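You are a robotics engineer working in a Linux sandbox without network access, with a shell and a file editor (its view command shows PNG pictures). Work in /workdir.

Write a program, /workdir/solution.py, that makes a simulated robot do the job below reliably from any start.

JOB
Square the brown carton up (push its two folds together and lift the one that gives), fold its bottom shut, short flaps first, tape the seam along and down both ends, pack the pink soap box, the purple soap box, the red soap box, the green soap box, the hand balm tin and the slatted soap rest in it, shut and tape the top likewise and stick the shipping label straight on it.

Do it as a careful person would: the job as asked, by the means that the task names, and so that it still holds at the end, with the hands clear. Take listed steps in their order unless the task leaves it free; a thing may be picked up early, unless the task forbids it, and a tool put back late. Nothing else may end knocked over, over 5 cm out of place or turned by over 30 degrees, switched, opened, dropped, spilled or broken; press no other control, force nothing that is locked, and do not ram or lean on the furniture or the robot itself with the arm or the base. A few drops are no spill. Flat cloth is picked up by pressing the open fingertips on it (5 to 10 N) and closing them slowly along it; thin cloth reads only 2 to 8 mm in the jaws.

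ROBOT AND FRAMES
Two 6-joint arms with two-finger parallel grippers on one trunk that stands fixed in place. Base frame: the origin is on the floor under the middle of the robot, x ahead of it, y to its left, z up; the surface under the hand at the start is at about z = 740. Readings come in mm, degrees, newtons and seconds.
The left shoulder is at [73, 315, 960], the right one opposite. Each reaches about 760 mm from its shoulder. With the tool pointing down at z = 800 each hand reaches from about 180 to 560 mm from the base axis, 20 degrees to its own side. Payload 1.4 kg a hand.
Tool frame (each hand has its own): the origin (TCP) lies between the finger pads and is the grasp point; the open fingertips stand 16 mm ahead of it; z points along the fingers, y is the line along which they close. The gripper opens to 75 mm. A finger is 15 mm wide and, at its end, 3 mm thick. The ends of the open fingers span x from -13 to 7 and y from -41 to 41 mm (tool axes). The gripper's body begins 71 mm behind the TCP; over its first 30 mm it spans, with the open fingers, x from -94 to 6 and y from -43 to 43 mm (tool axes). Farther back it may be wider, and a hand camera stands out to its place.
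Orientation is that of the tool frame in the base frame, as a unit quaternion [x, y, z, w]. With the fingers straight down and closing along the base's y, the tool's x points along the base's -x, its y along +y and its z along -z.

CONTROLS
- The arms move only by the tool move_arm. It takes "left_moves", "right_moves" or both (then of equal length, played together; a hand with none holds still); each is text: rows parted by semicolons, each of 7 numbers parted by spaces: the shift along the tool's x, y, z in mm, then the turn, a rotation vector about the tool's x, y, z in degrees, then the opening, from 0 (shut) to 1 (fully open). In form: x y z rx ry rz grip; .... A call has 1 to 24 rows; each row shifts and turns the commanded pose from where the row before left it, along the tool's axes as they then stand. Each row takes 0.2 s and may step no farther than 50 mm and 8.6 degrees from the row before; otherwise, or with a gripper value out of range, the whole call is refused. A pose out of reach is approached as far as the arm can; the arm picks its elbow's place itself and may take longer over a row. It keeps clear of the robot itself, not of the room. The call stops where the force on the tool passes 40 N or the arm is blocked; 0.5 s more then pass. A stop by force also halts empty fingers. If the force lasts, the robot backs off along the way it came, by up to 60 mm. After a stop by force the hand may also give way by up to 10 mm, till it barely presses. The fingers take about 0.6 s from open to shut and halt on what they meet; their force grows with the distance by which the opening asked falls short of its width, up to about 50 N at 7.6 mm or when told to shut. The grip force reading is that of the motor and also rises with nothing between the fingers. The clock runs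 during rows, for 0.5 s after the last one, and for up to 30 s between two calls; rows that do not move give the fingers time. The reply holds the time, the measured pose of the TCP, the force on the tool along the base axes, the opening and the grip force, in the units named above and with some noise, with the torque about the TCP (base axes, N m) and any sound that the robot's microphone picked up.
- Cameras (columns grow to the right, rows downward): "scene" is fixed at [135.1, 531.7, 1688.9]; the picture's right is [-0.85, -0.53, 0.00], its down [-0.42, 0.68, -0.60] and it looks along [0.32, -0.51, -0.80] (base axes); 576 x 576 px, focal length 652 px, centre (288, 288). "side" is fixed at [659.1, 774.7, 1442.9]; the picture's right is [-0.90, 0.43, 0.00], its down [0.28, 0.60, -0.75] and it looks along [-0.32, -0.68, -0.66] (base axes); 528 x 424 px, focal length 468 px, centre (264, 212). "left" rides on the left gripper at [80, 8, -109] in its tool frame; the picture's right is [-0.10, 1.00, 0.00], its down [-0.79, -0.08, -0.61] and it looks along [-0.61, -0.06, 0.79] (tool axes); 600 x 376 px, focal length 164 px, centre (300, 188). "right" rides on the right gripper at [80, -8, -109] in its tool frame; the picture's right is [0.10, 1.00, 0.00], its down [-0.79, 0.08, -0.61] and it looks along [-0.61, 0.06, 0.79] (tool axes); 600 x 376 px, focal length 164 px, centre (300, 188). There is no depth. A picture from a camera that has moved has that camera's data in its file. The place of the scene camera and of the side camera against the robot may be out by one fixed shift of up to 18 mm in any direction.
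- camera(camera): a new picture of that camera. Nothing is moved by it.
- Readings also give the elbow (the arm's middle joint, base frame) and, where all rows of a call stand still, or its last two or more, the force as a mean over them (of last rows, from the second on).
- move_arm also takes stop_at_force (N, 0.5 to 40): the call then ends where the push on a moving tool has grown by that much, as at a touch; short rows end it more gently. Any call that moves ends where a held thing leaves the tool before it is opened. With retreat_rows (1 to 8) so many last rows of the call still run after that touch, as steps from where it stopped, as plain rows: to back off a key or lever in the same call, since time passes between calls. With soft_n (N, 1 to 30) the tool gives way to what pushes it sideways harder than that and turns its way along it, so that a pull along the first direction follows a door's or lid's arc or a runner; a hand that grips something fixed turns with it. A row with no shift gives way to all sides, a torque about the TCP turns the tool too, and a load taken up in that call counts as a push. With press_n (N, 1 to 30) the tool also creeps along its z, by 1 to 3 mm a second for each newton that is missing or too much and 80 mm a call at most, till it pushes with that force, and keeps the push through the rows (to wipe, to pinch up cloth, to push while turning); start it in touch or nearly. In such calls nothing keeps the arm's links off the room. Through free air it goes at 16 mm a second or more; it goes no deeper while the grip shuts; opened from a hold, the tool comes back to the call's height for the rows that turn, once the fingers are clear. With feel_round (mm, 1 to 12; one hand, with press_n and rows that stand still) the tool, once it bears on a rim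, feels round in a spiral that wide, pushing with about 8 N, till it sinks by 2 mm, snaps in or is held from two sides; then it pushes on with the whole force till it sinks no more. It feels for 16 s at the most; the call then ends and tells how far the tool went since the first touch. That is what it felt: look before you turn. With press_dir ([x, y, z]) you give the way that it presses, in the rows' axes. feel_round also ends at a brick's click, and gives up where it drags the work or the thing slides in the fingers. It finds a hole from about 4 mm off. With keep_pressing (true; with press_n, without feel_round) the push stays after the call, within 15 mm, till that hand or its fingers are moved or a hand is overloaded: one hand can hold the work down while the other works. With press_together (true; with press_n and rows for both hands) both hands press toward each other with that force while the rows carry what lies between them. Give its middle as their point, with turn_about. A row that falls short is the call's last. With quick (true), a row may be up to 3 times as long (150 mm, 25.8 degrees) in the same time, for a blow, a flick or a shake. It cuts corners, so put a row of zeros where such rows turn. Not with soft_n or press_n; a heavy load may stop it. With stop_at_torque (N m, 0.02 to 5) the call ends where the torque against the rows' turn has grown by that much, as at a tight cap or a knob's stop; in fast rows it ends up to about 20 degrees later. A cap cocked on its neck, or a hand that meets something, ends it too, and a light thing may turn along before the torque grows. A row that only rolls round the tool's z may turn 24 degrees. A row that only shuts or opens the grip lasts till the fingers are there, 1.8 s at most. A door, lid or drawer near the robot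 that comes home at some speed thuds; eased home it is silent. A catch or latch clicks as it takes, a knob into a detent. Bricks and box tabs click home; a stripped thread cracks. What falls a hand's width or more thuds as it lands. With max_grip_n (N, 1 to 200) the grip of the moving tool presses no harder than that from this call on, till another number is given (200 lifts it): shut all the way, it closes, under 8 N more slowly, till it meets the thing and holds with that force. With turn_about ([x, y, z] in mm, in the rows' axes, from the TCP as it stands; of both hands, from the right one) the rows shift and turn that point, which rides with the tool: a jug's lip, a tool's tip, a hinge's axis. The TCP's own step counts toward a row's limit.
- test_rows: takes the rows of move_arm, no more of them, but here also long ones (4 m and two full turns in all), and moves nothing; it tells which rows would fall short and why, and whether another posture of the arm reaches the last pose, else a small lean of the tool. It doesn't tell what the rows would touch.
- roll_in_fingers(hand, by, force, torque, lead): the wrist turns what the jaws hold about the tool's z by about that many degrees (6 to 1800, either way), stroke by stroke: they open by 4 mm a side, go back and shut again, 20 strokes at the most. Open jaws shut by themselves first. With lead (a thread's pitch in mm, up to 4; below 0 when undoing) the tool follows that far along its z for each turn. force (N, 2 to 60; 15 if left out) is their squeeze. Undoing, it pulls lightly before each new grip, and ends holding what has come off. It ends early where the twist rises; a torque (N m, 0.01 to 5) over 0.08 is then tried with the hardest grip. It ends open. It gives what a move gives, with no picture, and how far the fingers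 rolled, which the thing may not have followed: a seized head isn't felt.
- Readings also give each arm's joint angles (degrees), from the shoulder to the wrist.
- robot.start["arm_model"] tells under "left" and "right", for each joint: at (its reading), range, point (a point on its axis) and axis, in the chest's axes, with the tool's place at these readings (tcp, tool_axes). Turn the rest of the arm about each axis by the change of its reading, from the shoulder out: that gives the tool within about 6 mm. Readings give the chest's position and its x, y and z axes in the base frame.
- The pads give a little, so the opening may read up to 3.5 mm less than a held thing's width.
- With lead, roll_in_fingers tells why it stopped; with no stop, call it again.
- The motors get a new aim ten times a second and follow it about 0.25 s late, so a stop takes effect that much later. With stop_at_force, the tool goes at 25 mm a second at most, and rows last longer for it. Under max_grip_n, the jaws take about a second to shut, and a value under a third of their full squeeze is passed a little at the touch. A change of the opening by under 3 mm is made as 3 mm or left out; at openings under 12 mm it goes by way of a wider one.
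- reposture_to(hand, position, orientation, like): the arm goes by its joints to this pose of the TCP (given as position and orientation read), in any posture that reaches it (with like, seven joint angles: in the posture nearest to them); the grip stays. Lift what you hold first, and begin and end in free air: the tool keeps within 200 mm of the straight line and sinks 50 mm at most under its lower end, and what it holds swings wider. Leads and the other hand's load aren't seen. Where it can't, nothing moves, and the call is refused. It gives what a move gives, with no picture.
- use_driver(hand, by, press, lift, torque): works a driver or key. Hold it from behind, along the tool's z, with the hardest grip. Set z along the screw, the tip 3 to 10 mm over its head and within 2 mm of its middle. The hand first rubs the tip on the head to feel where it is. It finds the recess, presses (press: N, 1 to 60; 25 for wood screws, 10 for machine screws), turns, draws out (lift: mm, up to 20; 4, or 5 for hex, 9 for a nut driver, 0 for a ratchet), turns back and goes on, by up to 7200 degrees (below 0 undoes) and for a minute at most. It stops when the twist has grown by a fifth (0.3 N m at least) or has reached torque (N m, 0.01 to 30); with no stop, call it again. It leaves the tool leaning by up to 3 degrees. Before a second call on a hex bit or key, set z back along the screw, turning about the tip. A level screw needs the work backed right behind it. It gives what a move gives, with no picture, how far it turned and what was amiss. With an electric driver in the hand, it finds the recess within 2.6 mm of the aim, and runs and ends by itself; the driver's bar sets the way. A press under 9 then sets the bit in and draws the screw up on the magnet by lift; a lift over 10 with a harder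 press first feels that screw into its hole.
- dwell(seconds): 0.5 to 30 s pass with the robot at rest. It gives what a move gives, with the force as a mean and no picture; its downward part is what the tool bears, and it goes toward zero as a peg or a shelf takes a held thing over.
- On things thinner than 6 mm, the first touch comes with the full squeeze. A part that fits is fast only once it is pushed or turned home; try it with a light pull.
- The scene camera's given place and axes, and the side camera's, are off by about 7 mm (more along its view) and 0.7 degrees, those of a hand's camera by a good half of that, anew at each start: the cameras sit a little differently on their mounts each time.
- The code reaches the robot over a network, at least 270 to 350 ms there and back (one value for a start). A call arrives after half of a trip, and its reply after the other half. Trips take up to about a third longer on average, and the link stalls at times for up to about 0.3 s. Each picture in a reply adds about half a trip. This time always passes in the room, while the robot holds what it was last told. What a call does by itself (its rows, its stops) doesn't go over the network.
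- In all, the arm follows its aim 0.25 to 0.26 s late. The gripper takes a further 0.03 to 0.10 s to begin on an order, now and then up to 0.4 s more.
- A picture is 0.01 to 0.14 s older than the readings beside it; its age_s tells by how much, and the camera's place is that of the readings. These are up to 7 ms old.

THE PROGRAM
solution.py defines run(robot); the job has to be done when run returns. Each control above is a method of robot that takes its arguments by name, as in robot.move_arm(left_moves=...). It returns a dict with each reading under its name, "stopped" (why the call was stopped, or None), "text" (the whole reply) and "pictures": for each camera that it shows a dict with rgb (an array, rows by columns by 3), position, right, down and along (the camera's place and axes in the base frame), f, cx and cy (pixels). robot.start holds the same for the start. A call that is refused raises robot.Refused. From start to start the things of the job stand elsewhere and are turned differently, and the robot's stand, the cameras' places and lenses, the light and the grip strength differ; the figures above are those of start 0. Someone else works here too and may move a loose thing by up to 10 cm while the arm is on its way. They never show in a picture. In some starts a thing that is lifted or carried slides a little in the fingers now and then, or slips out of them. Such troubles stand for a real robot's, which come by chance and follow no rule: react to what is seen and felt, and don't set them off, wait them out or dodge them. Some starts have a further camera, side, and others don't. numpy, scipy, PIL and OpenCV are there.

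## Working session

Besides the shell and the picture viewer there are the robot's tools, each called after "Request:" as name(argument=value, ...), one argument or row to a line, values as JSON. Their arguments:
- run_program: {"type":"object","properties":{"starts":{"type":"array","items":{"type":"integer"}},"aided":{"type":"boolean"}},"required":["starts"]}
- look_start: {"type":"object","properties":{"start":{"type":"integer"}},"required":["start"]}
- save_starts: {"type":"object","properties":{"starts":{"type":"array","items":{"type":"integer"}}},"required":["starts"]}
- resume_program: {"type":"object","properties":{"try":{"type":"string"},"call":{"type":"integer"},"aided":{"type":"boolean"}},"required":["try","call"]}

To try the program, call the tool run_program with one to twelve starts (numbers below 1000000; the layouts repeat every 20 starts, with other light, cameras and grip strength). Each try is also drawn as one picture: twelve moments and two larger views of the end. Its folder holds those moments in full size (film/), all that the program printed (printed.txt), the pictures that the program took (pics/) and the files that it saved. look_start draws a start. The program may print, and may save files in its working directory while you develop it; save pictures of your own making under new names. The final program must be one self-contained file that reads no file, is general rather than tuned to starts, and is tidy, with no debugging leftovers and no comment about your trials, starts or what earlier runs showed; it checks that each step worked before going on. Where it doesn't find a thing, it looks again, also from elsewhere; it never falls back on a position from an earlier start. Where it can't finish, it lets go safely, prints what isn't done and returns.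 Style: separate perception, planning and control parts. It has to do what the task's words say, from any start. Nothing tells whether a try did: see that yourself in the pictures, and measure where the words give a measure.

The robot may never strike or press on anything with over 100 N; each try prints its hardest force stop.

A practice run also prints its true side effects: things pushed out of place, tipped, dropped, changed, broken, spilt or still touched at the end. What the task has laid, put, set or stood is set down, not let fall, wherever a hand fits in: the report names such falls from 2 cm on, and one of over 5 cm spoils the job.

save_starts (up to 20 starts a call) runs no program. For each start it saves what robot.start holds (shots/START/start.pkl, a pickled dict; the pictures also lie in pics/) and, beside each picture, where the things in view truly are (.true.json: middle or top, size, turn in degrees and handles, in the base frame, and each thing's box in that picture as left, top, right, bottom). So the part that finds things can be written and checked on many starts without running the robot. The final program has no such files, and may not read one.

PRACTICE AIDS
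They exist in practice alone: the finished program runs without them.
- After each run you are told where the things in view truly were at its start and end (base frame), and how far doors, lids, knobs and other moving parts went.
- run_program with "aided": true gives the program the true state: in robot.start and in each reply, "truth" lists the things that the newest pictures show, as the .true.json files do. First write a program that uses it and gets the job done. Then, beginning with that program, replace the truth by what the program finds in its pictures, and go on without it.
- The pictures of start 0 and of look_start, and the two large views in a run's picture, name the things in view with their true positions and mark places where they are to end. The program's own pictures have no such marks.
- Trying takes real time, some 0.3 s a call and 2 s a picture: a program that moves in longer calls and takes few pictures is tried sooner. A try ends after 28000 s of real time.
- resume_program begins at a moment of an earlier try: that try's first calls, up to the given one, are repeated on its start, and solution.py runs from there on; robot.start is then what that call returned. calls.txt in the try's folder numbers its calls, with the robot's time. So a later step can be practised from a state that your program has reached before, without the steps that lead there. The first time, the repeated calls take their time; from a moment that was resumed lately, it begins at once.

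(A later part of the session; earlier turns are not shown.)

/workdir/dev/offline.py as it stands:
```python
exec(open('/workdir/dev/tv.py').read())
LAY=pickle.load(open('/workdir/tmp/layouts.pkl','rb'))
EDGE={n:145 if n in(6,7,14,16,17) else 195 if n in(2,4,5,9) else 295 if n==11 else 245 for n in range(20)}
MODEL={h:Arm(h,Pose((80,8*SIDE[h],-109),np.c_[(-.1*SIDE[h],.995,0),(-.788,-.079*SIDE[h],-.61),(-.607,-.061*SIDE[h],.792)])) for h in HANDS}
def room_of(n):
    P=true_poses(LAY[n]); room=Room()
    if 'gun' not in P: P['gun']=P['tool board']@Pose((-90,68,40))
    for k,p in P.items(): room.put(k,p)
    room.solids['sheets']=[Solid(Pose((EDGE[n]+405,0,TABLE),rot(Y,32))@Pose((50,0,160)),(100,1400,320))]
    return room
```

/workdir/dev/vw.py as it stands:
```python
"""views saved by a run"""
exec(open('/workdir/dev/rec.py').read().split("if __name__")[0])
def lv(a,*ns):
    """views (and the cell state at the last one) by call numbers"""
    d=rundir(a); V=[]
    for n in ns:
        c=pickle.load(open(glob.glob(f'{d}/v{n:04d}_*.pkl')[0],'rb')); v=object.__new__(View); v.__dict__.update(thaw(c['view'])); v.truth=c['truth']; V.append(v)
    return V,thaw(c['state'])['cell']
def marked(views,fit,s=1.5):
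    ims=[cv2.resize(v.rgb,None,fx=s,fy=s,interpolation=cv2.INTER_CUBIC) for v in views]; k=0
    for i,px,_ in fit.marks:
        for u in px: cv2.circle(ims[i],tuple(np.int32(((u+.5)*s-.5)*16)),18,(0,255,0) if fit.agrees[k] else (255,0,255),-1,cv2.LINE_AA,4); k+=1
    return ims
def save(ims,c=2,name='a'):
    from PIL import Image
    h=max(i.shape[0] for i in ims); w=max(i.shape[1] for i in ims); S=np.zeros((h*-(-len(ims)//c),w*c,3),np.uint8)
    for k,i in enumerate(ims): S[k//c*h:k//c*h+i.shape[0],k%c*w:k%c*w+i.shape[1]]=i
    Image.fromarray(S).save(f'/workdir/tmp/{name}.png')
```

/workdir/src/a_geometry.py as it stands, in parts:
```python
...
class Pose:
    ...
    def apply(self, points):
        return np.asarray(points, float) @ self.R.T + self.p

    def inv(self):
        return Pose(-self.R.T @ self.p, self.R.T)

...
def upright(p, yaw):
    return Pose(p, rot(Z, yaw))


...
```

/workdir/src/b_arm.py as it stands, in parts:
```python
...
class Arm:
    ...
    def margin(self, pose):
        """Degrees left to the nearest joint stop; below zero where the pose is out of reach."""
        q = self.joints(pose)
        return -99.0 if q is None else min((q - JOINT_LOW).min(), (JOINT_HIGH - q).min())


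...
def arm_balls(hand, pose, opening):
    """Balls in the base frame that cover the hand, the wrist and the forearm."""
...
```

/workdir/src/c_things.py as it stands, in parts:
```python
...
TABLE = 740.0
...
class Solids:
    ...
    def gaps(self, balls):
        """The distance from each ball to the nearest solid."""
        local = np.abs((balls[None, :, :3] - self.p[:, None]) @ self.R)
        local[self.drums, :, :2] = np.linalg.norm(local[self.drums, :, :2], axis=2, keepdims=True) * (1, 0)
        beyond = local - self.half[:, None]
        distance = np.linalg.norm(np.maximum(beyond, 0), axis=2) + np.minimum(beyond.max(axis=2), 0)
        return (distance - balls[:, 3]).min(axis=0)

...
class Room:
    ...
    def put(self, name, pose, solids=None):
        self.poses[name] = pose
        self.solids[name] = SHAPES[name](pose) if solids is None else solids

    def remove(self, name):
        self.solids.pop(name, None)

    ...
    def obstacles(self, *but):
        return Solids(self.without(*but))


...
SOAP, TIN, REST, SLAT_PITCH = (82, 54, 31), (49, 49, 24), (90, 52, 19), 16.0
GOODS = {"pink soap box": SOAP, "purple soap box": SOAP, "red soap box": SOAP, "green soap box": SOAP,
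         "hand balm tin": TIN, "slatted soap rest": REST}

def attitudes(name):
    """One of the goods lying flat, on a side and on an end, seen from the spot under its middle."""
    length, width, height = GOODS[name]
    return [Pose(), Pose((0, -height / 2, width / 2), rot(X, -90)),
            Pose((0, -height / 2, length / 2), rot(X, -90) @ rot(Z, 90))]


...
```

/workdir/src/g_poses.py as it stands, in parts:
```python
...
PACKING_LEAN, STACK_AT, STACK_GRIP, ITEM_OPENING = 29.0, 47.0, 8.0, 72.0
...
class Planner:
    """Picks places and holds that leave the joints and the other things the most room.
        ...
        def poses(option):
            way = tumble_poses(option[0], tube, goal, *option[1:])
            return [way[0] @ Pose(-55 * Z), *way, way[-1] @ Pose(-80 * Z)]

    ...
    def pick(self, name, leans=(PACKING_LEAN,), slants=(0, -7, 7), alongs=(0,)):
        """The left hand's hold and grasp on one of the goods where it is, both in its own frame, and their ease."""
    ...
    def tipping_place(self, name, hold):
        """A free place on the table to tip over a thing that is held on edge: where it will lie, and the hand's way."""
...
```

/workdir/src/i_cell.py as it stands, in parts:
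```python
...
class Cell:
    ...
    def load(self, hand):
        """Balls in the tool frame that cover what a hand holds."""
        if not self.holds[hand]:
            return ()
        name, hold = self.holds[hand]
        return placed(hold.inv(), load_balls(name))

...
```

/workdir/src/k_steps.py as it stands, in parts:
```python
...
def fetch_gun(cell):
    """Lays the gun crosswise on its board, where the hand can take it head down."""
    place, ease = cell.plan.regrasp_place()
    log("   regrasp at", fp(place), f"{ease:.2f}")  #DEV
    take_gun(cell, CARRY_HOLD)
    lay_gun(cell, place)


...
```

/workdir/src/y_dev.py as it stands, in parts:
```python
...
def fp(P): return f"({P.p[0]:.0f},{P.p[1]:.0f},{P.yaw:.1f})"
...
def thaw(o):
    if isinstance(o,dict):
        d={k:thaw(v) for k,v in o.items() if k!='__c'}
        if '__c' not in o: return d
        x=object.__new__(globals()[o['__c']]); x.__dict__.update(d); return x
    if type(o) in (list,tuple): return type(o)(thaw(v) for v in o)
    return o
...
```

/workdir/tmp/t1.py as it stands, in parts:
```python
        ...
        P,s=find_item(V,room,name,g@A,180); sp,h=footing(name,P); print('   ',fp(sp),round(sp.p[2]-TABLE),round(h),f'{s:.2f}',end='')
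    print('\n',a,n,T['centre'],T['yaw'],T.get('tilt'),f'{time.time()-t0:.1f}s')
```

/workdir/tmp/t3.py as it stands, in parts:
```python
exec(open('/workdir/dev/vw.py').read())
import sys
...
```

```bash
cd /workdir && cat > tmp/t4.py <<'E'
exec(open('/workdir/dev/vw.py').read())
import time
V,c=lv('84_45',354); st=thaw(pickle.load(open(glob.glob('runs/084_start45/v0354_r.pkl')[0],'rb'))['state']); room=c['room']; plan=Planner(st['model'],room)
for name,k,yaw in (('pink soap box',1,-92),('pink soap box',2,20),('slatted soap rest',1,30),('hand balm tin',1,0)):
    keep=room.poses[name]; room.put(name,upright((430,262,751) if 'pink' in name else (330,560,740),yaw)@attitudes(name)[k]); t0=time.time()
    hold,grasp,ease=plan.pick(name, (-10, 0, 10, 20, PACKING_LEAN), (0, -9, 9, -18, 18), (0, -22, 22)); G=room.poses[name]@grasp
    print(name,k,f'{ease:.2f}',G(0,0,16)-TABLE*Z,G.R[:,2],G.R[:,1],f'{time.time()-t0:.1f}s'); t0=time.time(); room.remove(name)
    place,way=plan.tipping_place(name,hold); T=way[-1]@hold.inv()
    print('   ',fp(place),[round(plan.arms['left'].margin(p)) for p in way],way[-1](0,0,16)-TABLE*Z,way[-1].R[:,2],'low',T.apply(list(itertools.product(*[(-s/2,s/2) for s in GOODS[name][:2]],(0,GOODS[name][2]))))[:,2].min()-TABLE,'gap',room.obstacles().gaps(arm_balls('left',way[-1],45)).min(),f'{time.time()-t0:.1f}s')
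    room.put(name,keep)
E
python3 tmp/t4.py; ./dr 2>&1 | tail -22
```

```text
pink soap box 1 0.83 [429.  234.5  43. ] [-0.  -0.3 -0.9] [ 1. -0.  0.] 0.0s
    (263,491,60.0) [37, 36, 36] [289.4 507.9  33.3] [ 0.8 -0.1 -0.6] low 0.3308693936411373 gap 13.854936768198058 0.2s
pink soap box 2 1.00 [430. 262.  71.] [-0.  0. -1.] [-0.3  0.9 -0. ] 0.0s
    (272,399,120.0) [13, 33, 37] [275.5 392.4  52. ] [ 0.4 -0.6 -0.7] low 0.3308693936411373 gap 33.169366577691335 0.1s
slatted soap rest 1 0.79 [332.4 561.4  30. ] [ 0.2  0.1 -1. ] [-0.5  0.9  0. ] 0.0s
    (269,488,60.0) [39, 38, 39] [280.  484.7  27.5] [ 0.7 -0.2 -0.7] low 0.3308693936411373 gap 8.373696020913826 0.3s
hand balm tin 1 1.00 [330. 560.  27.] [-0.2  0.  -1. ] [0. 1. 0.] 0.0s
    (282,382,30.0) [12, 31, 35] [288.4 370.2  27.3] [ 0.2 -0.7 -0.7] low 0.3308693936411373 gap 7.643199713453782 0.1s
0 | fold_long_f m-0 g99 a27 | fetch_gun m-0 g9to a36 | tape_seam m-0 g2to a16 | tape_seam m10 g2to a18 | 502s
1 | fold_long_f m-0 g99 a27 | fetch_gun m-0 g9to a44 | tape_seam m-0 g1to a20 | tape_seam m10 g1to a15 | 504s
2 | fold_long_f m-0 g99 a27 | fetch_gun m-0 g9to a50 | tape_seam m-0 g2to a16 | tape_seam m10 g2to a18 | 527s
3 | fold_long_f m-0 g99 a27 | fetch_gun m-0 g9to a36 | tape_seam m-0 g1to a20 | tape_seam m10 g1to a18 | 515s
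4 | fold_long_f m-0 g99 a27 | fetch_gun m-0 g9to a53 | tape_seam m-99 g2to a14 | pack the pi m3 g8go a78 | tape_seam m10 g2to a15 | stick_label m2 g-3la a57 | 527s
5 | fold_long_f m-0 g99 a27 | fetch_gun m-0 g9to a38 | tape_seam m-0 g2to a16 | tape_seam m10 g1to a18 | stick_label m2 g-3la a57 | 508s
6 | tape_seam m10 g1to a19 | tape_seam m10 g1to a15 | 527s
7 | square_up m10 g0ro a94 | tape_seam m10 g1to a19 | tape_seam m10 g1to a18 | 531s
8 | fold_long_f m-0 g99 a27 | fetch_gun m-0 g9to a37 | tape_seam m-0 g0to a16 | tape_seam m10 g0to a15 | 506s
9 | fold_long_f m-0 g99 a27 | fetch_gun m-0 g9to a48 | tape_seam m-0 g1to a16 | tape_seam m10 g1to a15 | 518s
10 | fold_long_f m-0 g99 a27 | fetch_gun m-0 g9to a50 | tape_seam m-0 g1to a20 | tape_seam m10 g1to a15 | 503s
11 | fold_long_f m-0 g99 a27 | fetch_gun m-0 g9to a38 | tape_seam m-0 g1to a16 | tape_seam m10 g1to a15 | 508s
12 | fold_long_f m-0 g99 a27 | fetch_gun m-0 g9to a40 | tape_seam m-0 g1to a20 | tape_seam m10 g2to a18 | 518s
13 | fold_long_f m-0 g99 a27 | fetch_gun m-0 g9to a41 | tape_seam m-0 g1to a20 | tape_seam m10 g1to a15 | 505s
14 | tape_seam m10 g2to a19 | tape_seam m10 g2to a15 | 540s
15 | fold_long_f m-0 g99 a27 | fetch_gun m-0 g9to a38 | tape_seam m-0 g2to a16 | tape_seam m10 g2to a18 | 512s
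16 | tape_seam m8 g2to a19 | tape_seam m10 g-4ro a16 | turn_to_lab m13 g49ro a4 | stick_label m10 g-3la a11 | 530s
17 | square_up m10 g-1ro a93 | stand_up m6 g1ro a99 | tape_seam m10 g2to a23 | tape_seam m10 g2to a18 | 538s
18 | fold_long_f m-0 g99 a27 | fetch_gun m-0 g9to a41 | tape_seam m-0 g1to a20 | tape_seam m10 g1to a15 | 499s
19 | fold_long_f m-0 g99 a27 | fetch_gun m-0 g9to a36 | tape_seam m-0 g1to a20 | tape_seam m10 g2to a15 | 513s
```

```bash
cd /workdir && python3 dev/dryrun.py 4 -v 2>&1 | grep -A14 "== fold_long_flaps" | cut -c1-150 | head -24; python3 dev/dryrun.py 4 -v 2>&1 | grep -A200 "== tape_seam" | grep "LOW\|==" | awk 'NR<4 || NR%12==0' | cut -c1-150 | head -14; sed -n 1,155p src/b_arm.py
```

```text
== fold_long_flaps
   flaps 94 [ 0. -0. -0.] [0. 0. 0.]
  LOW 82.4 left [ 494.1   83.2 1026. ] [-20.3  38.2  44.8  83.3 -32.2 100.7]
  LOW 82.8 left [ 494.1   83.2 1026. ] [-20.3  38.2  44.8  83.3 -32.2 100.7]
  LOW 83.2 left [ 494.1   83.2 1026. ] [-20.3  38.2  44.8  83.3 -32.2 100.7]
  LOW 83.6 left [ 494.1   83.2 1026. ] [-20.3  38.2  44.8  83.3 -32.2 100.7]
  LOW 84.0 left [ 494.1   83.2 1026. ] [-20.3  38.2  44.8  83.3 -32.2 100.7]
  LOW 88.0 left [ 491.7   10.6 1004.5] [-23.8  51.   30.6  86.  -46.3  98.7]
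== fetch_gun
   regrasp at (252,-257,-75.0) 1.00
  LOW 88.2 left [ 491.7   10.6 1004.5] [-23.8  51.   30.6  86.  -46.3  98.7]
  LOW 88.6 left [ 491.7   10.6 1004.5] [-23.8  51.   30.6  86.  -46.3  98.7]
  LOW 89.0 left [ 491.7   10.6 1004.5] [-23.8  51.   30.6  86.  -46.3  98.7]
  LOW 89.4 left [ 491.7   10.6 1004.5] [-23.8  51.   30.6  86.  -46.3  98.7]
  LOW 89.8 left [ 491.7   10.6 1004.5] [-23.8  51.   30.6  86.  -46.3  98.7]
--
== fold_long_flaps
   flaps 94 [ 0. -0. -0.] [ 0. -0.  0.]
== tape_seam
   astray right 25
   holds at [  6.5 101.4 -26.7]
   astray right 36
   tape [100. 100. 100.]
== return_gun
== tape_seam
  LOW 98.8 left [ 491.7   10.6 1004.5] [-23.8  51.   30.6  86.  -46.3  98.7]
  LOW 99.2 left [ 491.7   10.6 1004.5] [-23.8  51.   30.6  86.  -46.3  98.7]
  LOW 102.8 left [ 491.7   10.6 1004.5] [-23.8  51.   30.6  86.  -46.3  98.7]
  LOW 107.6 left [ 491.7   10.6 1004.5] [-23.8  51.   30.6  86.  -46.3  98.7]
  LOW 112.4 left [ 491.7   10.6 1004.5] [-23.8  51.   30.6  86.  -46.3  98.7]
== find_goods
== turn_to_label
# --------------------------------------------------------------------------------------
# The arms' build
# --------------------------------------------------------------------------------------
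SHOULDER_OUT, UPPER_ARM, FOREARM, FOREARM_RISE, WRIST_LINK = 20.0, 264.0, 245.0, 60.0, 74.0
TCP_FROM_WRIST = vec(44, 0, 166)
HAND_MASS_CENTRE = vec(-40, 0, -100)
FINGERTIP = 16.0
FULL_OPENING = 75.0
# azimuth, shoulder, elbow, wrist pitch, wrist swing, roll
JOINT_LOW = vec(-140, -88, 26, -86, -88, -118)
JOINT_HIGH = vec(140, 118, 175, 86, 88, 118)
JOINT_STIFFNESS = vec(300, 300, 300, 15, 14, 11)  # N m per radian
WRIST_SAG = vec(0, 0, 0, 0.0037, 0.0037, 0)  # degrees per mm of the hand's lever
TOOL_AT_ZERO = np.array([[0, 0, 1], [0, 1, 0], [-1, 0, 0]], float)


def other(hand):
    return HANDS[1 - HANDS.index(hand)]


def arm_base(hand):
    return vec(60, 300 * SIDE[hand], 960)


def joints_for(hand, pose, longer=0.0, reached=False):
    """The joint angles that give this tool pose; None beyond the arm's length, unless it is known to be reached."""
    wrist = pose.apply(-TCP_FROM_WRIST) - arm_base(hand)
    azimuth = heading(wrist)
    R = rot(Z, -azimuth) @ pose.R
    swing = np.degrees(np.arcsin(max(-1, min(1, R[1, 2]))))
    pitch = heading((R[0, 2], -R[2, 2]))
    out = math.hypot(*wrist[:2]) - SHOULDER_OUT - longer - WRIST_LINK * cos(pitch)
    up = wrist[2] + WRIST_LINK * sin(pitch)
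    fore, span = math.hypot(FOREARM, FOREARM_RISE), math.hypot(out, up)
    if not (reached or 40 < span < UPPER_ARM + fore - 3):
        return None
    bend = math.acos(min(1, (UPPER_ARM ** 2 + span ** 2 - fore ** 2) / (2 * UPPER_ARM * span)))
    upper = heading((out, up)) + math.degrees(bend)
    lower = heading((out - UPPER_ARM * cos(upper), up - UPPER_ARM * sin(upper)))
    lower -= heading((FOREARM, FOREARM_RISE))
    roll = heading(((rot(Y, pitch) @ rot(Z, swing) @ TOOL_AT_ZERO).T @ R)[:, 0])
    return vec(azimuth, 90 - upper, upper - lower, pitch + lower, swing, roll)


def arm_chain(hand, q, longer=0.0):
    """The tool pose, and a point and the direction of each joint's axis."""
    p, R = arm_base(hand), np.eye(3)
    links = (((0, 0, 0), Z, q[0]), ((SHOULDER_OUT + longer, 0, 0), Y, q[1] - 90), ((UPPER_ARM, 0, 0), Y, q[2]),
             ((FOREARM, 0, FOREARM_RISE), Y, q[3]), ((WRIST_LINK, 0, 0), Z, q[4]), ((0, 0, 0), X, q[5]))
    points, axes = np.empty((2, 6, 3))
    for i, (offset, axis, angle) in enumerate(links):
        p, R = p + R @ offset, R @ rot(axis, angle)
        points[i], axes[i] = p, R @ axis
    R = R @ TOOL_AT_ZERO
    return Pose(p + R @ TCP_FROM_WRIST, R), points, axes


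def joint_torques(points, axes, force, at):
    """The torque (N mm) that a force at a point puts on each joint."""
    return ((at - points) @ cross_matrix(force) * axes).sum(axis=1)


class Arm:
    """An arm as it truly stands. Its readings are off by small errors that calibration finds:
    six joint offsets, the tool's shift in a middling pose, the base's tilt, the length, the camera's mount."""

    SPREAD = vec(0.3, 0.4, 0.4, 2.2, 2.2, 2.8, 2.5, 2.5, 5, 0.3, 0.3, 1, 3.5, 3.5, 8, 0.3, 0.3, 0.3)

    def __init__(self, hand, given_mount, errors=None):
        self.hand, self.given_mount = hand, given_mount
        self.errors = np.zeros(len(self.SPREAD)) if errors is None else errors
        side = SIDE[hand]
        usual = vec(0, 0.45, 0, 0, 0, 0, 0.5, -1.5 * side, -3.8, 0.2 * side, -0.5, -2.5, 0, 0, 0, 0, 0, 0)
        self.offsets, shift, tilt, (self.longer,), mount = np.split(usual + self.errors, (6, 9, 11, 12))
        self.mount = given_mount @ Pose(mount[:3], from_rotvec(mount[3:]))
        middling = Pose((380, 300 * side, 850), DOWN)
        drift = arm_chain(hand, joints_for(hand, middling) + self.offsets)[0].p - middling.p
        self.stand = Pose(shift - drift).turned(from_rotvec((*tilt, 0)), arm_base(hand))
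        self.unstand = self.stand.inv()

    def _slack(self, q):
        pose, points, axes = arm_chain(self.hand, q)
        return self.offsets + WRIST_SAG * joint_torques(points, axes, -Z, pose.apply(HAND_MASS_CENTRE))

    def at(self, q):
        """Where the tool truly is at these joint readings."""
        return self.stand @ arm_chain(self.hand, q + self._slack(q), self.longer)[0]

    def joints(self, pose):
        """The joint readings at which the tool truly has this pose, or None beyond the arm's length."""
        q = joints_for(self.hand, self.unstand @ pose, self.longer)
        return None if q is None else q - self._slack(q)

    def true(self, read):
        return self.at(joints_for(self.hand, read, reached=True))

    def to_read(self, pose):
        q = self.joints(pose)
        return pose if q is None else arm_chain(self.hand, np.clip(q, JOINT_LOW, JOINT_HIGH))[0]

    def margin(self, pose):
        """Degrees left to the nearest joint stop; below zero where the pose is out of reach."""
        q = self.joints(pose)
        return -99.0 if q is None else min((q - JOINT_LOW).min(), (JOINT_HIGH - q).min())


def under_load(hand, pose, *loads):
    """What to aim at so that the soft arm rests at pose while it exerts loads: (force, point)."""
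    q = joints_for(hand, pose)
    if q is None:
        return pose
    _, points, axes = arm_chain(hand, q)
    torque = sum(joint_torques(points, axes, force, at) for force, at in loads) / 1000
    return arm_chain(hand, q + np.degrees(torque / JOINT_STIFFNESS))[0]


def tip_pose(point, R, tip=(0, 0, FINGERTIP)):
    """The tool pose that puts the middle between the fingertips, or another spot of the tool, at this point."""
    return Pose(point - R @ tip, R)


@functools.cache
def hand_balls(opening):
    """Balls (x, y, z, radius) in the tool frame that cover a hand; the first three cover its camera."""
    balls = [(82, 0, -112, 20), (45, 0, -109, 9), (15, 0, -109, 9), (-44, 0, -120, 33), (-44, 0, -160, 36)]
    balls += [(x, y, -86, 18) for x in (-79, -56, -32, -9) for y in (-28, 0, 28)]
    for side in (1, -1):
        for x, y, z, r in ((2, 1.5, 13, 3), (-7, 1.5, 13, 3), (1, 3, 0, 6), (-11, 3, 0, 6), (-2, 6, -20, 9),
                           (-22, 6, -20, 9), (-5, 11, -44, 13), (-32, 11, -44, 13), (-8, 12, -62, 13),
                           (-45, 12, -62, 13), (-82, 10, -64, 12)):
            balls.append((x, side * (opening / 2 + y), z, r))
    return np.array(balls, float)


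def placed(pose, balls):
    balls = np.reshape(balls, (-1, 4))
    return np.c_[pose.apply(balls[:, :3]), balls[:, 3]]


def arm_balls(hand, pose, opening):
    """Balls in the base frame that cover the hand, the wrist and the forearm."""
    balls = placed(pose, hand_balls(round(opening)))
    q = joints_for(hand, pose)
    if q is None:
        return balls
    _, points, axes = arm_chain(hand, q)
    wrist = [(*(points[4] + 54 * axes[4]), 33), (*points[3], 48), (*points[2], 55)]
    fore = [(*(points[2] + (points[3] - points[2]) * part), 42) for part in (0.25, 0.5, 0.75)]
    return np.vstack([balls, wrist, fore])


def ball_gap(a, b):
    return (cdist(a[:, :3], b[:, :3]) - a[:, None, 3] - b[None, :, 3]).min()
```

```bash
cd /workdir && ./rs 84_45 13
```

```text
084_start45 329
```

Request:
resume_program(
  try="084_start45",
  call=329,
  aided=true,
)

```text
start 45: the program ran to its end; ended at 1274 s after 342 calls; force stops 0; side effects: none; picture: runs/089_start45/film.png
truly, at the start (base frame, mm): brown carton middle [372.0, 100.0, 742.0], turned -90.0 degrees; pink soap box middle [402.0, 293.0, 766.0], turned 6.0 degrees; brown carton inside top [327.0, 100.0, 823.0], turned -90.0 degrees; purple soap box middle [492.0, 297.0, 766.0], turned 4.0 degrees; red soap box middle [397.0, 406.0, 766.0], turned 2.0 degrees; green soap box middle [487.0, 410.0, 766.0], turned 0.0 degrees; hand balm tin middle [391.0, 506.0, 763.0], turned 3.0 degrees; slatted soap rest middle [482.0, 526.0, 760.0], turned 93.0 degrees; shipping label middle [440.0, -424.0, 826.0], turned -100.0 degrees; brown carton back bottom flap middle [281.0, -60.0, 751.0], turned to 0.0 degrees (shut 90.0, open 0.0); brown carton back wall middle [372.0, -60.0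, 751.0], turned to 178.0 degrees (shut 90.0, open 0.0); brown carton front bottom flap middle [281.0, 100.0, 742.0], turned to 0.0 degrees (shut 90.0, open 0.0); brown carton left bottom flap middle [285.0, 130.0, 748.0], turned to 0.0 degrees (shut 90.0, open 0.0); brown carton left wall middle [372.0, 130.0, 748.0], turned to 2.0 degrees (shut 90.0, open 0.0); brown carton back top flap middle [463.0, -60.0, 751.0], turned to 0.0 degrees (shut 90.0, open 0.0); brown carton front top flap middle [463.0, 100.0, 742.0], turned to 0.0 degrees (shut 90.0, open 0.0)
truly, at the end (base frame, mm): brown carton middle [451.0, -69.0, 792.0], turned -146.0 degrees; pink soap box middle [440.0, 24.0, 763.0], turned 122.0 degrees; purple soap box middle [368.0, -33.0, 763.0], turned -57.0 degrees; red soap box middle [369.0, -32.0, 794.0], turned 123.0 degrees; green soap box middle [444.0, 27.0, 794.0], turned -58.0 degrees; hand balm tin middle [362.0, -35.0, 821.0], turned -133.0 degrees; slatted soap rest middle [444.0, 26.0, 819.0], turned 32.0 degrees; shipping label middle [390.0, 22.0, 845.0], turned -56.0 degrees; red tape gun middle [428.0, -282.0, 780.0], turned -11.0 degrees; packing tool board middle [416.0, -357.0, 745.0], turned -100.0 degrees; label feeder middle [466.0, -428.0, 788.0], turned -100.0 degrees; order board middle [442.0, 408.0, 745.0], turned 3.0 degrees; brown carton right top flap middle [346.0, -42.0, 839.0], turned to 89.9 degrees (shut 90.0, open 0.0); brown carton right wall middle [313.0, -65.0, 792.0], turned to 89.9 degrees (shut 90.0, open 0.0); brown carton back wall middle [359.0, 66.0, 792.0], turned to 90.1 degrees (shut 90.0, open 0.0); brown carton back top flap middle [382.0, 33.0, 843.0], turned to 90.2 degrees (shut 90.0, open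 0.0)
truly, parts that move: brown carton back bottom flap turns from 90 (shut) to 0 (open) degrees: 0 at the start, -19.8 to 90.4 on the way, 90 at the end; brown carton back wall turns from 90 (shut) to 0 (open) degrees: 178 at the start, 45 to 178 on the way, 90.1 at the end; brown carton front bottom flap turns from 90 (shut) to 0 (open) degrees: 0 at the start, -2.6 to 90.3 on the way, 90 at the end; brown carton left bottom flap turns from 90 (shut) to 0 (open) degrees: 0 at the start, 0 to 152.5 on the way, 89.7 at the end; brown carton left wall turns from 90 (shut) to 0 (open) degrees: 2 at the start, 2 to 135 on the way, 89.9 at the end; brown carton back top flap turns from 90 (shut) to 0 (open) degrees: 0 at the start, -0.3 to 90.3 on the way, 90.2 at the end; brown carton front top flap turns from 90 (shut) to 0 (open) degrees: 0 at the start, -7.8 to 90.3 on the way, 90.2 at the end; brown carton left top flap turns from 90 (shut) to 0 (open) degrees: 0 at the start, 0 to 91.4 on the way, 89.9 at the end
pack the pink soap box: a move ended early (stopped in row 10 (left hand): the held thing left the tool; the commanded pose is now the measured one)
The pink soap box slipped out of the fingers.
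```

```bash
cd /workdir; ./lg 89 | grep -v "^ standing\|TRUE  \|roller \[" | cut -c1-200 | head -120
```

```text
#### 089_start45
== 13 pack the pink soap box [329] t=629.7 real 0
 pick pink soap box 0.72
 pink soap box (402,293,-84.7) z11 up1 sure 0.97 err [0.5 -0.3 -0.7] z26
 TEXT[338] ['stopped in row 10 (left hand): the held thing left the tool; the commanded pose is now the measured one']
!! [338] Trouble('a move ended early (stopped in row 10 (left hand): the held thing left the tool; the commanded pose is now the measured one)') ['step:2407', 'pack:2395', 'travel:1637', 'go:1551']
 [339] TRUE trouble (392,19,-29.0) z52 up[57 -0 0] flaps 0 1 1 1 shear 87.6
 pink soap box (467,222,-121.7) z41 up0 sure 0.95 err [-2.6 13.7 -45.7] z41
 [348] TRUE (391,19,-29.1) z52 up[57 0 -0.1] flaps 0 1 1 1 shear 87.6
 pick pink soap box 0.83
 pink soap box (466,223,-120.5) z41 up0 sure 1.00 err [-3.7 14.5 -44.5] z41
 pink soap box (272,399,-60.5) z0 up1 sure 1.00 err [0.1 -0 -0.5] z15
 pick pink soap box 1.00
 pink soap box (272,400,-59.8) z0 up1 sure 1.00 err [-0.5 0.8 0.2] z15
 [375] TRUE (391,19,-28.9) z52 up[57 -0 -0.2] flaps 0 1 1 1 shear 87.6
 pink soap box (363,-28,60.2) z8 up1 sure 0.55 err [-5.8 -10.3 0.2] z23
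 pink soap box (369,-19,60.9) z8 up1 sure 0.96 err [-0.3 -1.4 0.9] z23
== 14 pack the purple soap box [383] t=744.8 real 106
 pick purple soap box 1.00
 purple soap box (493,296,-86.7) z11 up1 sure 0.86 err [0.7 -0.6 -0.7] z26
 [395] TRUE (392,19,-28.9) z52 up[57 0.1 0.1] flaps 0 1 1 1 shear None
 purple soap box (414,62,62.1) z8 up1 sure 1.00 err [0.7 -0 1.1] z23
== 15 pack the red soap box [401] t=783.2 real 141
 pick red soap box 0.69
 red soap box (397,406,-88.3) z11 up1 sure 0.99 err [-0.2 0.2 -0.3] z26
 [413] TRUE (392,19,-28.9) z52 up[57 0.1 0.1] flaps 0 1 1 1 shear None
 red soap box (413,60,61.4) z39 up1 sure 0.83 err [0.1 0 0.4] z54
== 16 pack the green soap box [419] t=815.3 real 170
 pick green soap box 1.00
 green soap box (486,410,-90.0) z11 up1 sure 1.00 err [-0.6 0.4 -0 ] z26
 [431] TRUE (391,19,-28.9) z52 up[57 -0 -0.2] flaps 0 1 1 1 shear 87.6
 green soap box (365,-26,60.1) z39 up1 sure 0.67 err [-0.7 -4 0.1] z54
== 17 pack the hand balm tin [437] t=851.3 real 204
 pick hand balm tin 1.00
 hand balm tin (389,506,-87.5) z11 up1 sure 0.97 err [-1.8 -0.2 -0.5] z23
 [448] TRUE (392,19,-28.9) z52 up[57 0.1 0.1] flaps 0 1 1 1 shear None
 hand balm tin (417,65,60.6) z70 up1 sure 0.52 err [0.1 -2.2 75.6] z81
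== 18 pack the slatted soap rest [454] t=881.9 real 229
 pick slatted soap rest 1.00
 slatted soap rest (482,524,-87.8) z11 up1 sure 1.00 err [-0 -1.9 -0.8] z20
 [466] TRUE (391,19,-28.9) z52 up[57 -0 -0.2] flaps 0 1 1 1 shear 87.6
 slatted soap rest (366,-24,60.1) z70 up1 sure 0.87 err [0.2 -1.9 0.1] z79
== 19 hold_and_fold_over [472] t=916.2 real 265
 [477] TRUE (391,19,-29.3) z52 up[57 0 0] flaps 0 1 1 1 shear 87.6
 flaps 91 [-5.7 4.4 -0.4] [-5 -0.7 -1.6]
 [485] TRUE (391,19,-29.1) z52 up[57 0 -0.1] flaps 0 0 87 85 shear 87.6
 [489] TRUE bar (391,19,-28.9) z52 up[57 0.1 -0.2] flaps 0 0 90 93 shear 87.6
 [495] TRUE t45 (392,20,-28.5) z52 up[57 0.1 -0.2] flaps 0 44 91 93 shear 87.6
 [499] TRUE t60 (393,22,-28.5) z52 up[57 -0.1 -0.2] flaps -8 58 86 89 shear 87.6
 [506] TRUE (394,22,-28.7) z52 up[57 0 -0.1] flaps -1 30 81 88 shear 87.6
== 20 turn_to_tape [507] t=976.4 real 344
 taping place (400,5,80.0)
 [510] TRUE (394,21,-28.5) z52 up[57 0.1 0.1] flaps -1 30 81 88 shear None
 [515] TRUE carried (404,1,82.1) z52 up[57 0.1 0.2] flaps 1 29 81 88 shear None
 [518] TRUE t35 (406,5,80.0) z52 up[57 0 -0] flaps 33 25 85 85 shear None
 [525] TRUE (406,4,80.2) z52 up[57 0 -0] flaps 15 25 84 84 shear None
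== 21 fold_long_flaps [526] t=1014.4 real 395
 [530] TRUE (406,4,80.2) z52 up[57 -0 0.1] flaps 15 25 84 84 shear 89.9
 flaps 94 [-9.1 7.5 -4.1] [-4.3 -0.3 -0.1]
 [538] TRUE (407,4,80.4) z52 up[57 -0 -0] flaps 90 90 90 90 shear 89.9
 [544] TRUE (406,4,80.3) z52 up[57 0 -0] flaps 51 51 87 87 shear None
== 22 tape_seam [545] t=1047.6 real 433
 gun (249,-304,-74.1) z40 up1 sure 0.82 err [-1.8 -0.8 0.9] z40
 [555] TRUE (407,4,80.4) z52 up[57 0 -0] flaps 51 51 87 87 shear 89.9
 holds at [1.8 64.9 -7 ]
 [560] TRUE shut (407,4,80.4) z52 up[57 0 -0] flaps 90 90 90 90 shear None
 TEXT[592] ['heard: snap']
 route right short 1
 gun (245,-300,-73.5) z40 up1 sure 0.81 err [-1.6 -0.5 0.5] z40
 [608] TRUE (406,4,80.3) z52 up[57 0 -0] flaps 90 90 90 90 shear None
 tape [38 39 38 39 41 42 40 42 42 41 43 43 43]
== 23 return_gun [609] t=1156.4 real 610
 gun (247,-297,-74.4) z40 up1 sure 0.67 err [-0.1 2.3 -0.4] z40
 gun (332,-281,-10.8) z40 up1 sure 0.72 err [-1.2 1 0.2] z40
== 24 turn_to_label [622] t=1181.0 real 636
 label plan 125 [-1, 35, 8] 0.89
 [626] TRUE (407,4,80.3) z52 up[57 0 -0] flaps 90 90 90 90 shear 89.9
 [633] TRUE (405,-1,-55.3) z52 up[57 -0 0.1] flaps 90 90 90 90 shear 89.9
== 25 stick_label [634] t=1201.6 real 655
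 feeder (439,-424,-9.3) z86 up1 sure 0.69 err [-0.9 0.2 0.7] z86
 [644] pinched tip [-44.5 3.4 6.4] w0.0 label [2.9 0.3 8 ] yaw -0.7 tilt 0 z [826.0, 841.0]
 [650] TRUE (405,-1,-55.3) z52 up[57 -0 0.1] flaps 90 90 90 90 shear 89.9
 [653] down tip [-44.3 3.7 9 ] w0.0 label [1.8 -0.4 8.5] yaw -0.4 tilt 0 z [844.0, 861.0]
 [664] end tip [-134.9 4.4 58.7] w14.2 label [0.4 -0.6 0.5] yaw -0.4 tilt 0 z [845.0, 846.0]
 [668] TRUE (405,-1,-55.5) z52 up[57 0 0] flaps 90 90 90 90 shear 89.9
 label (390,22,34.0) z104 up1 sure 0.69 
== END [671] t=1274.0 real 744
```

View /workdir/runs/089_start45/film.png

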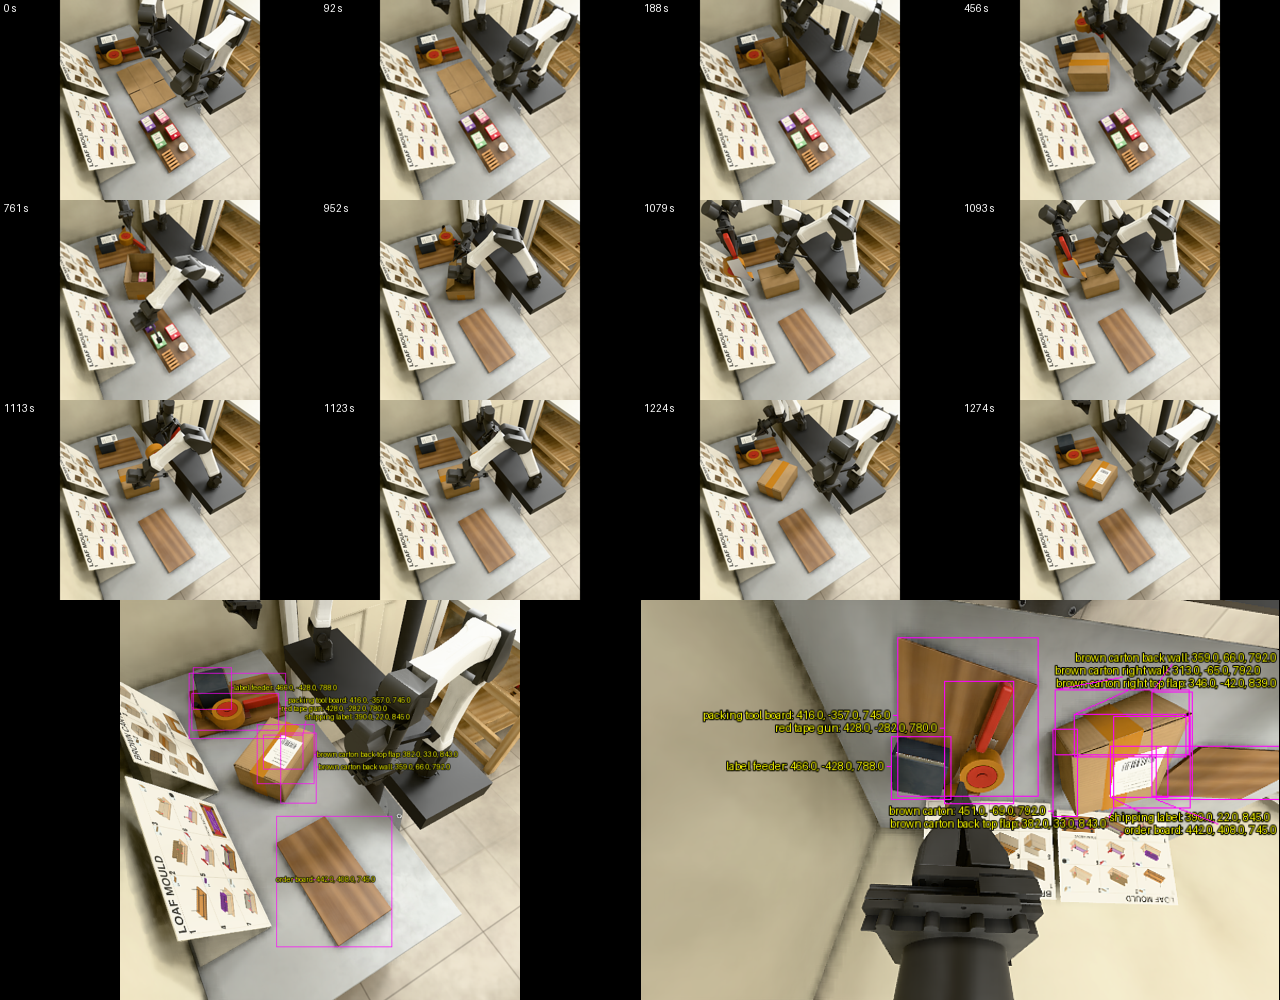

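```bash
cd /workdir; ./lg 89 | grep "roller \[" | sed 's/handle in hand.*F/F/' | cut -c1-120 | tail -6; cat mk; ls runs/089_start45/film runs/089_start45/pics | head -70 | tr '\n' ' '
```

```text
 [585] [90 14 42 1.5 -8 ] roller [1.6 95.4 12.1] true [2.1 95.1 15.6] F [0.5 -0.1 2 ] w21.8
 [587] [122 13 43 1.5 -3 ] roller [-8.4 137.5 -2.2] true [-9.3 140.6 -2.1] F [-1.1 0.2 -6.1] w21.8
 [589] [118 -18 49 -3 -2] roller [-4.6 119.7 -25.3] true [-4.8 125.7 -25.8] F [-0.4 1.2 -2 ] w21.8
 [591] [115 -43 50 -5 -1.5] roller [1.2 117.8 -43.3] true [2.5 124.9 -44.6] F [-0 4.8 -0.9] w21.8
 [593] [115 -45 36 -4 0] roller [5.9 118.6 -41 ] true [5.1 128.2 -43.2] F [3.8 4.9 -7 ] w21.8
 [595] [150 -43 25 0 0] roller [1.4 148 -34.9] true [-3.1 155.7 -35.9] F [0 1.1 -5 ] w21.8
#!/bin/bash
# ./mk [python line]: dev build;  ./mk final: the program alone
cd /workdir
if [ "$1" = final ]; then cat src/[a-x]_*.py | grep -v '#DEV' > solution.py; else (cat src/[a-x]_*.py src/y_dev.py; echo "$1") > solution.py; fi
python3 -m py_compile solution.py
runs/089_start45/film: 00_0s.png 01_92s.png 02_188s.png 03_456s.png 04_761s.png 05_952s.png 06_1079s.png 07_1093s.png 08_1113s.png 09_1123s.png 10_1224s.png 11_1274s.png  runs/089_start45/pics: 380_left.json 380_left.png 386_scene.json 386_scene.png 391_left.json 391_left.png 394_left.json 394_left.png 395_right.json 395_right.png 399_left.json 399_left.png 412_left.json 412_left.png 415_left.json 415_left.png 423_left.json 423_left.png 424_right.json 424_right.png 429_left.json 429_left.png 431_left.json 431_left.png 436_left.json 436_left.png 444_left.json 444_left.png 445_right.json 445_right.png 450_left.json 450_left.png 455_left.json 455_left.png 463_left.json 463_left.png 464_right.json 464_right.png 469_left.json 469_left.png 474_left.json 474_left.png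 481_left.json 481_left.png 482_right.json 482_right.png 488_left.json 488_left.png 493_left.json 493_left.png 499_left.json 499_left.png 500_right.json 500_right.png 505_left.json 
```

```bash
cd /workdir && ./mk
```

```text
(no output)
```

Request:
run_program(
  starts=[100,102,106,107,109,112,114,116,117,119],
  aided=true,
)

```text
start 100: the program ran to its end; ended at 1312 s after 675 calls; force stops 0; side effects: none; picture: runs/090_start100/film.png
truly, at the start (base frame, mm): brown carton middle [391.0, 51.0, 742.0], turned -97.0 degrees; pink soap box middle [347.0, 330.0, 766.0], turned -83.0 degrees; brown carton inside top [347.0, 57.0, 823.0], turned -97.0 degrees; purple soap box middle [353.0, 240.0, 766.0], turned -85.0 degrees; red soap box middle [459.0, 338.0, 766.0], turned -87.0 degrees; green soap box middle [466.0, 249.0, 766.0], turned -89.0 degrees; hand balm tin middle [559.0, 348.0, 763.0], turned -86.0 degrees; slatted soap rest middle [582.0, 257.0, 760.0], turned 4.0 degrees; shipping label middle [484.0, -468.0, 826.0], turned -102.0 degrees; brown carton back bottom flap middle [280.0, -96.0, 751.0], turned to 0.0 degrees (shut 90.0, open 0.0); brown carton front bottom flap middle [301.0, 63.0, 742.0], turned to 0.0 degrees (shut 90.0, open 0.0); brown carton back wall middle [371.0, -107.0, 751.0], turned to 178.0 degrees (shut 90.0, open 0.0); brown carton left bottom flap middle [308.0, 92.0, 748.0], turned to 0.0 degrees (shut 90.0, open 0.0); brown carton left wall middle [395.0, 81.0, 748.0], turned to 2.0 degrees (shut 90.0, open 0.0); brown carton back top flap middle [462.0, -119.0, 751.0], turned to 0.0 degrees (shut 90.0, open 0.0); brown carton front top flap middle [482.0, 40.0, 742.0], turned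 to 0.0 degrees (shut 90.0, open 0.0)
truly, at the end (base frame, mm): brown carton middle [468.0, -67.0, 792.0], turned -149.0 degrees; pink soap box middle [467.0, 29.0, 763.0], turned -61.0 degrees; brown carton inside top [426.0, 3.0, 748.0], turned -149.0 degrees; purple soap box middle [387.0, -25.0, 763.0], turned 119.0 degrees; red soap box middle [465.0, 26.0, 794.0], turned -61.0 degrees; green soap box middle [389.0, -27.0, 794.0], turned 119.0 degrees; hand balm tin middle [475.0, 32.0, 821.0], turned -47.0 degrees; slatted soap rest middle [387.0, -27.0, 819.0], turned -150.0 degrees; shipping label middle [405.0, 28.0, 845.0], turned -60.0 degrees; red tape gun middle [478.0, -332.0, 780.0], turned -12.0 degrees; packing tool board middle [464.0, -400.0, 745.0], turned -102.0 degrees; order board middle [463.0, 293.0, 745.0], turned -86.0 degrees; label feeder middle [510.0, -474.0, 788.0], turned -102.0 degrees; brown carton back wall middle [384.0, 74.0, 792.0], turned to 90.1 degrees (shut 90.0, open 0.0); brown carton right top flap middle [365.0, -33.0, 839.0], turned to 89.9 degrees (shut 90.0, open 0.0); brown carton right wall middle [330.0, -54.0, 792.0], turned to 89.9 degrees (shut 90.0, open 0.0)
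truly, parts that move: brown carton back bottom flap turns from 90 (shut) to 0 (open) degrees: 0 at the start, -14.4 to 90.4 on the way, 90 at the end; brown carton front bottom flap turns from 90 (shut) to 0 (open) degrees: 0 at the start, -0.6 to 90.3 on the way, 90 at the end; brown carton back wall turns from 90 (shut) to 0 (open) degrees: 178 at the start, 45 to 178 on the way, 90.1 at the end; brown carton left bottom flap turns from 90 (shut) to 0 (open) degrees: 0 at the start, 0 to 152.2 on the way, 89.7 at the end; brown carton left wall turns from 90 (shut) to 0 (open) degrees: 2 at the start, 2 to 135 on the way, 89.9 at the end; brown carton back top flap turns from 90 (shut) to 0 (open) degrees: 0 at the start, -0.7 to 90.3 on the way, 90.2 at the end; brown carton front top flap turns from 90 (shut) to 0 (open) degrees: 0 at the start, -6.6 to 90.3 on the way, 90.2 at the end; brown carton right wall turns from 90 (shut) to 0 (open) degrees: 2 at the start, 2 to 135 on the way, 89.9 at the end
stand up: the carton has been moved
pack the red soap box: the carton has been moved
pack the green soap box: the green soap box has been moved

start 102: the program ran to its end; ended at 1338 s after 695 calls; force stops 0; side effects: none; picture: runs/090_start102/film.png
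truly, at the start (base frame, mm): brown carton middle [372.0, 50.0, 742.0], turned -90.0 degrees; pink soap box middle [360.0, 291.0, 766.0], turned -28.0 degrees; brown carton inside top [327.0, 50.0, 823.0], turned -90.0 degrees; purple soap box middle [437.0, 245.0, 766.0], turned -30.0 degrees; red soap box middle [418.0, 388.0, 766.0], turned -32.0 degrees; green soap box middle [495.0, 342.0, 766.0], turned -34.0 degrees; hand balm tin middle [467.0, 475.0, 763.0], turned -31.0 degrees; slatted soap rest middle [555.0, 441.0, 760.0], turned 59.0 degrees; shipping label middle [428.0, -465.0, 826.0], turned -86.0 degrees; brown carton back bottom flap middle [281.0, -110.0, 751.0], turned to 0.0 degrees (shut 90.0, open 0.0); brown carton front bottom flap middle [281.0, 50.0, 742.0], turned to 0.0 degrees (shut 90.0, open 0.0); brown carton left bottom flap middle [285.0, 80.0, 748.0], turned to 0.0 degrees (shut 90.0, open 0.0); brown carton back wall middle [372.0, -110.0, 751.0], turned to 178.0 degrees (shut 90.0, open 0.0); brown carton left wall middle [372.0, 80.0, 748.0], turned to 2.0 degrees (shut 90.0, open 0.0); brown carton back top flap middle [463.0, -110.0, 751.0], turned to 0.0 degrees (shut 90.0, open 0.0); brown carton front top flap middle [463.0, 50.0, 742.0], turned to 0.0 degrees (shut 90.0, open 0.0)
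truly, at the end (base frame, mm): brown carton middle [488.0, -66.0, 792.0], turned -141.0 degrees; pink soap box middle [471.0, 28.0, 763.0], turned -52.0 degrees; brown carton inside top [437.0, -3.0, 748.0], turned -141.0 degrees; purple soap box middle [405.0, -33.0, 763.0], turned 127.0 degrees; red soap box middle [471.0, 29.0, 794.0], turned -53.0 degrees; green soap box middle [406.0, -34.0, 794.0], turned 128.0 degrees; hand balm tin middle [477.0, 32.0, 821.0], turned 22.0 degrees; slatted soap rest middle [406.0, -36.0, 819.0], turned -143.0 degrees; shipping label middle [417.0, 14.0, 845.0], turned -52.0 degrees; red tape gun middle [387.0, -332.0, 780.0], turned 5.0 degrees; packing tool board middle [388.0, -405.0, 745.0], turned -86.0 degrees; label feeder middle [454.0, -463.0, 788.0], turned -86.0 degrees; order board middle [456.0, 365.0, 745.0], turned -31.0 degrees; brown carton right wall middle [350.0, -73.0, 792.0], turned to 89.9 degrees (shut 90.0, open 0.0); brown carton right top flap middle [381.0, -48.0, 839.0], turned to 90.0 degrees (shut 90.0, open 0.0); brown carton back wall middle [385.0, 61.0, 792.0], turned to 90.1 degrees (shut 90.0, open 0.0)
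truly, parts that move: brown carton back bottom flap turns from 90 (shut) to 0 (open) degrees: 0 at the start, -14.2 to 90.4 on the way, 90 at the end; brown carton front bottom flap turns from 90 (shut) to 0 (open) degrees: 0 at the start, -1 to 90.3 on the way, 90 at the end; brown carton left bottom flap turns from 90 (shut) to 0 (open) degrees: 0 at the start, 0 to 151.4 on the way, 89.7 at the end; brown carton back wall turns from 90 (shut) to 0 (open) degrees: 178 at the start, 45 to 178 on the way, 90.1 at the end; brown carton left wall turns from 90 (shut) to 0 (open) degrees: 2 at the start, 2 to 135 on the way, 89.9 at the end; brown carton back top flap turns from 90 (shut) to 0 (open) degrees: 0 at the start, 0 to 90.3 on the way, 90.2 at the end; brown carton front top flap turns from 90 (shut) to 0 (open) degrees: 0 at the start, -1.8 to 90.3 on the way, 90.2 at the end; brown carton right wall turns from 90 (shut) to 0 (open) degrees: 2 at the start, 2 to 135 on the way, 89.9 at the end
stand up: the carton has been moved
stand up: the flap isn't in the fingers

start 106: the program ran to its end; ended at 806 s after 398 calls; force stops 0; side effects: none; picture: runs/090_start106/film.png
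truly, at the start (base frame, mm): brown carton middle [316.0, 65.0, 742.0], turned -87.0 degrees; pink soap box middle [261.0, 390.0, 766.0], turned -102.0 degrees; brown carton inside top [271.0, 63.0, 823.0], turned -87.0 degrees; purple soap box middle [238.0, 303.0, 766.0], turned -104.0 degrees; red soap box middle [370.0, 361.0, 766.0], turned -106.0 degrees; green soap box middle [347.0, 274.0, 766.0], turned -108.0 degrees; hand balm tin middle [467.0, 338.0, 763.0], turned -105.0 degrees; slatted soap rest middle [459.0, 245.0, 760.0], turned -15.0 degrees; shipping label middle [429.0, -464.0, 826.0], turned -72.0 degrees; order board middle [359.0, 318.0, 745.0], turned -105.0 degrees; brown carton front bottom flap middle [225.0, 60.0, 742.0], turned to 0.0 degrees (shut 90.0, open 0.0); brown carton left bottom flap middle [227.0, 90.0, 748.0], turned to 0.0 degrees (shut 90.0, open 0.0); brown carton left wall middle [314.0, 95.0, 748.0], turned to 2.0 degrees (shut 90.0, open 0.0); brown carton back bottom flap middle [234.0, -99.0, 751.0], turned to 0.0 degrees (shut 90.0, open 0.0); brown carton back wall middle [325.0, -94.0, 751.0], turned to 178.0 degrees (shut 90.0, open 0.0); brown carton front top flap middle [407.0, 70.0, 742.0], turned to 0.0 degrees (shut 90.0, open 0.0)
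truly, at the end (base frame, mm): brown carton middle [305.0, 43.0, 792.0], turned 59.0 degrees; pink soap box middle [261.0, 390.0, 766.0], turned -102.0 degrees; purple soap box middle [238.0, 303.0, 766.0], turned -104.0 degrees; red soap box middle [370.0, 361.0, 766.0], turned -106.0 degrees; green soap box middle [347.0, 274.0, 766.0], turned -108.0 degrees; hand balm tin middle [467.0, 338.0, 763.0], turned -105.0 degrees; slatted soap rest middle [459.0, 245.0, 760.0], turned -15.0 degrees; shipping label middle [429.0, -464.0, 826.0], turned -72.0 degrees; red tape gun middle [359.0, -351.0, 780.0], turned 18.0 degrees; order board middle [359.0, 318.0, 745.0], turned -105.0 degrees; packing tool board middle [377.0, -416.0, 745.0], turned -72.0 degrees; brown carton left top flap middle [321.0, -91.0, 880.0], turned to 1.1 degrees (shut 90.0, open 0.0); label feeder middle [454.0, -457.0, 788.0], turned -72.0 degrees; brown carton right top flap middle [434.0, 100.0, 880.0], turned to 1.3 degrees (shut 90.0, open 0.0); brown carton front top flap middle [305.0, 43.0, 884.0], turned to -0.3 degrees (shut 90.0, open 0.0); brown carton left wall middle [320.0, -92.0, 792.0], turned to 87.6 degrees (shut 90.0, open 0.0)
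truly, parts that move: brown carton front bottom flap turns from 90 (shut) to 0 (open) degrees: 0 at the start, -0.7 to 90.4 on the way, 90.3 at the end; brown carton left bottom flap turns from 90 (shut) to 0 (open) degrees: 0 at the start, 0 to 155.7 on the way, 90.5 at the end; brown carton left wall turns from 90 (shut) to 0 (open) degrees: 2 at the start, 2 to 135 on the way, 87.6 at the end; brown carton back bottom flap turns from 90 (shut) to 0 (open) degrees: 0 at the start, -13.5 to 90.5 on the way, 90.4 at the end; brown carton back wall turns from 90 (shut) to 0 (open) degrees: 178 at the start, 45 to 178 on the way, 92.4 at the end; brown carton front top flap turns from 90 (shut) to 0 (open) degrees: 0 at the start, -0.7 to 1.4 on the way, -0.3 at the end; brown carton left top flap turns from 90 (shut) to 0 (open) degrees: 0 at the start, 0 to 3.2 on the way, 1.1 at the end; brown carton back top flap turns from 90 (shut) to 0 (open) degrees: 0 at the start, 0 to 3.7 on the way, 0.5 at the end
pack the pink soap box: the pink soap box has been moved
pack the pink soap box: the pink soap box has been moved
pack the pink soap box: the pink soap box has been moved
pack the pink soap box: the pink soap box has been moved
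pack the pink soap box: the pink soap box has been moved

start 107: the program ran to its end; ended at 1256 s after 657 calls; force stops 0; side effects: none; picture: runs/090_start107/film.png
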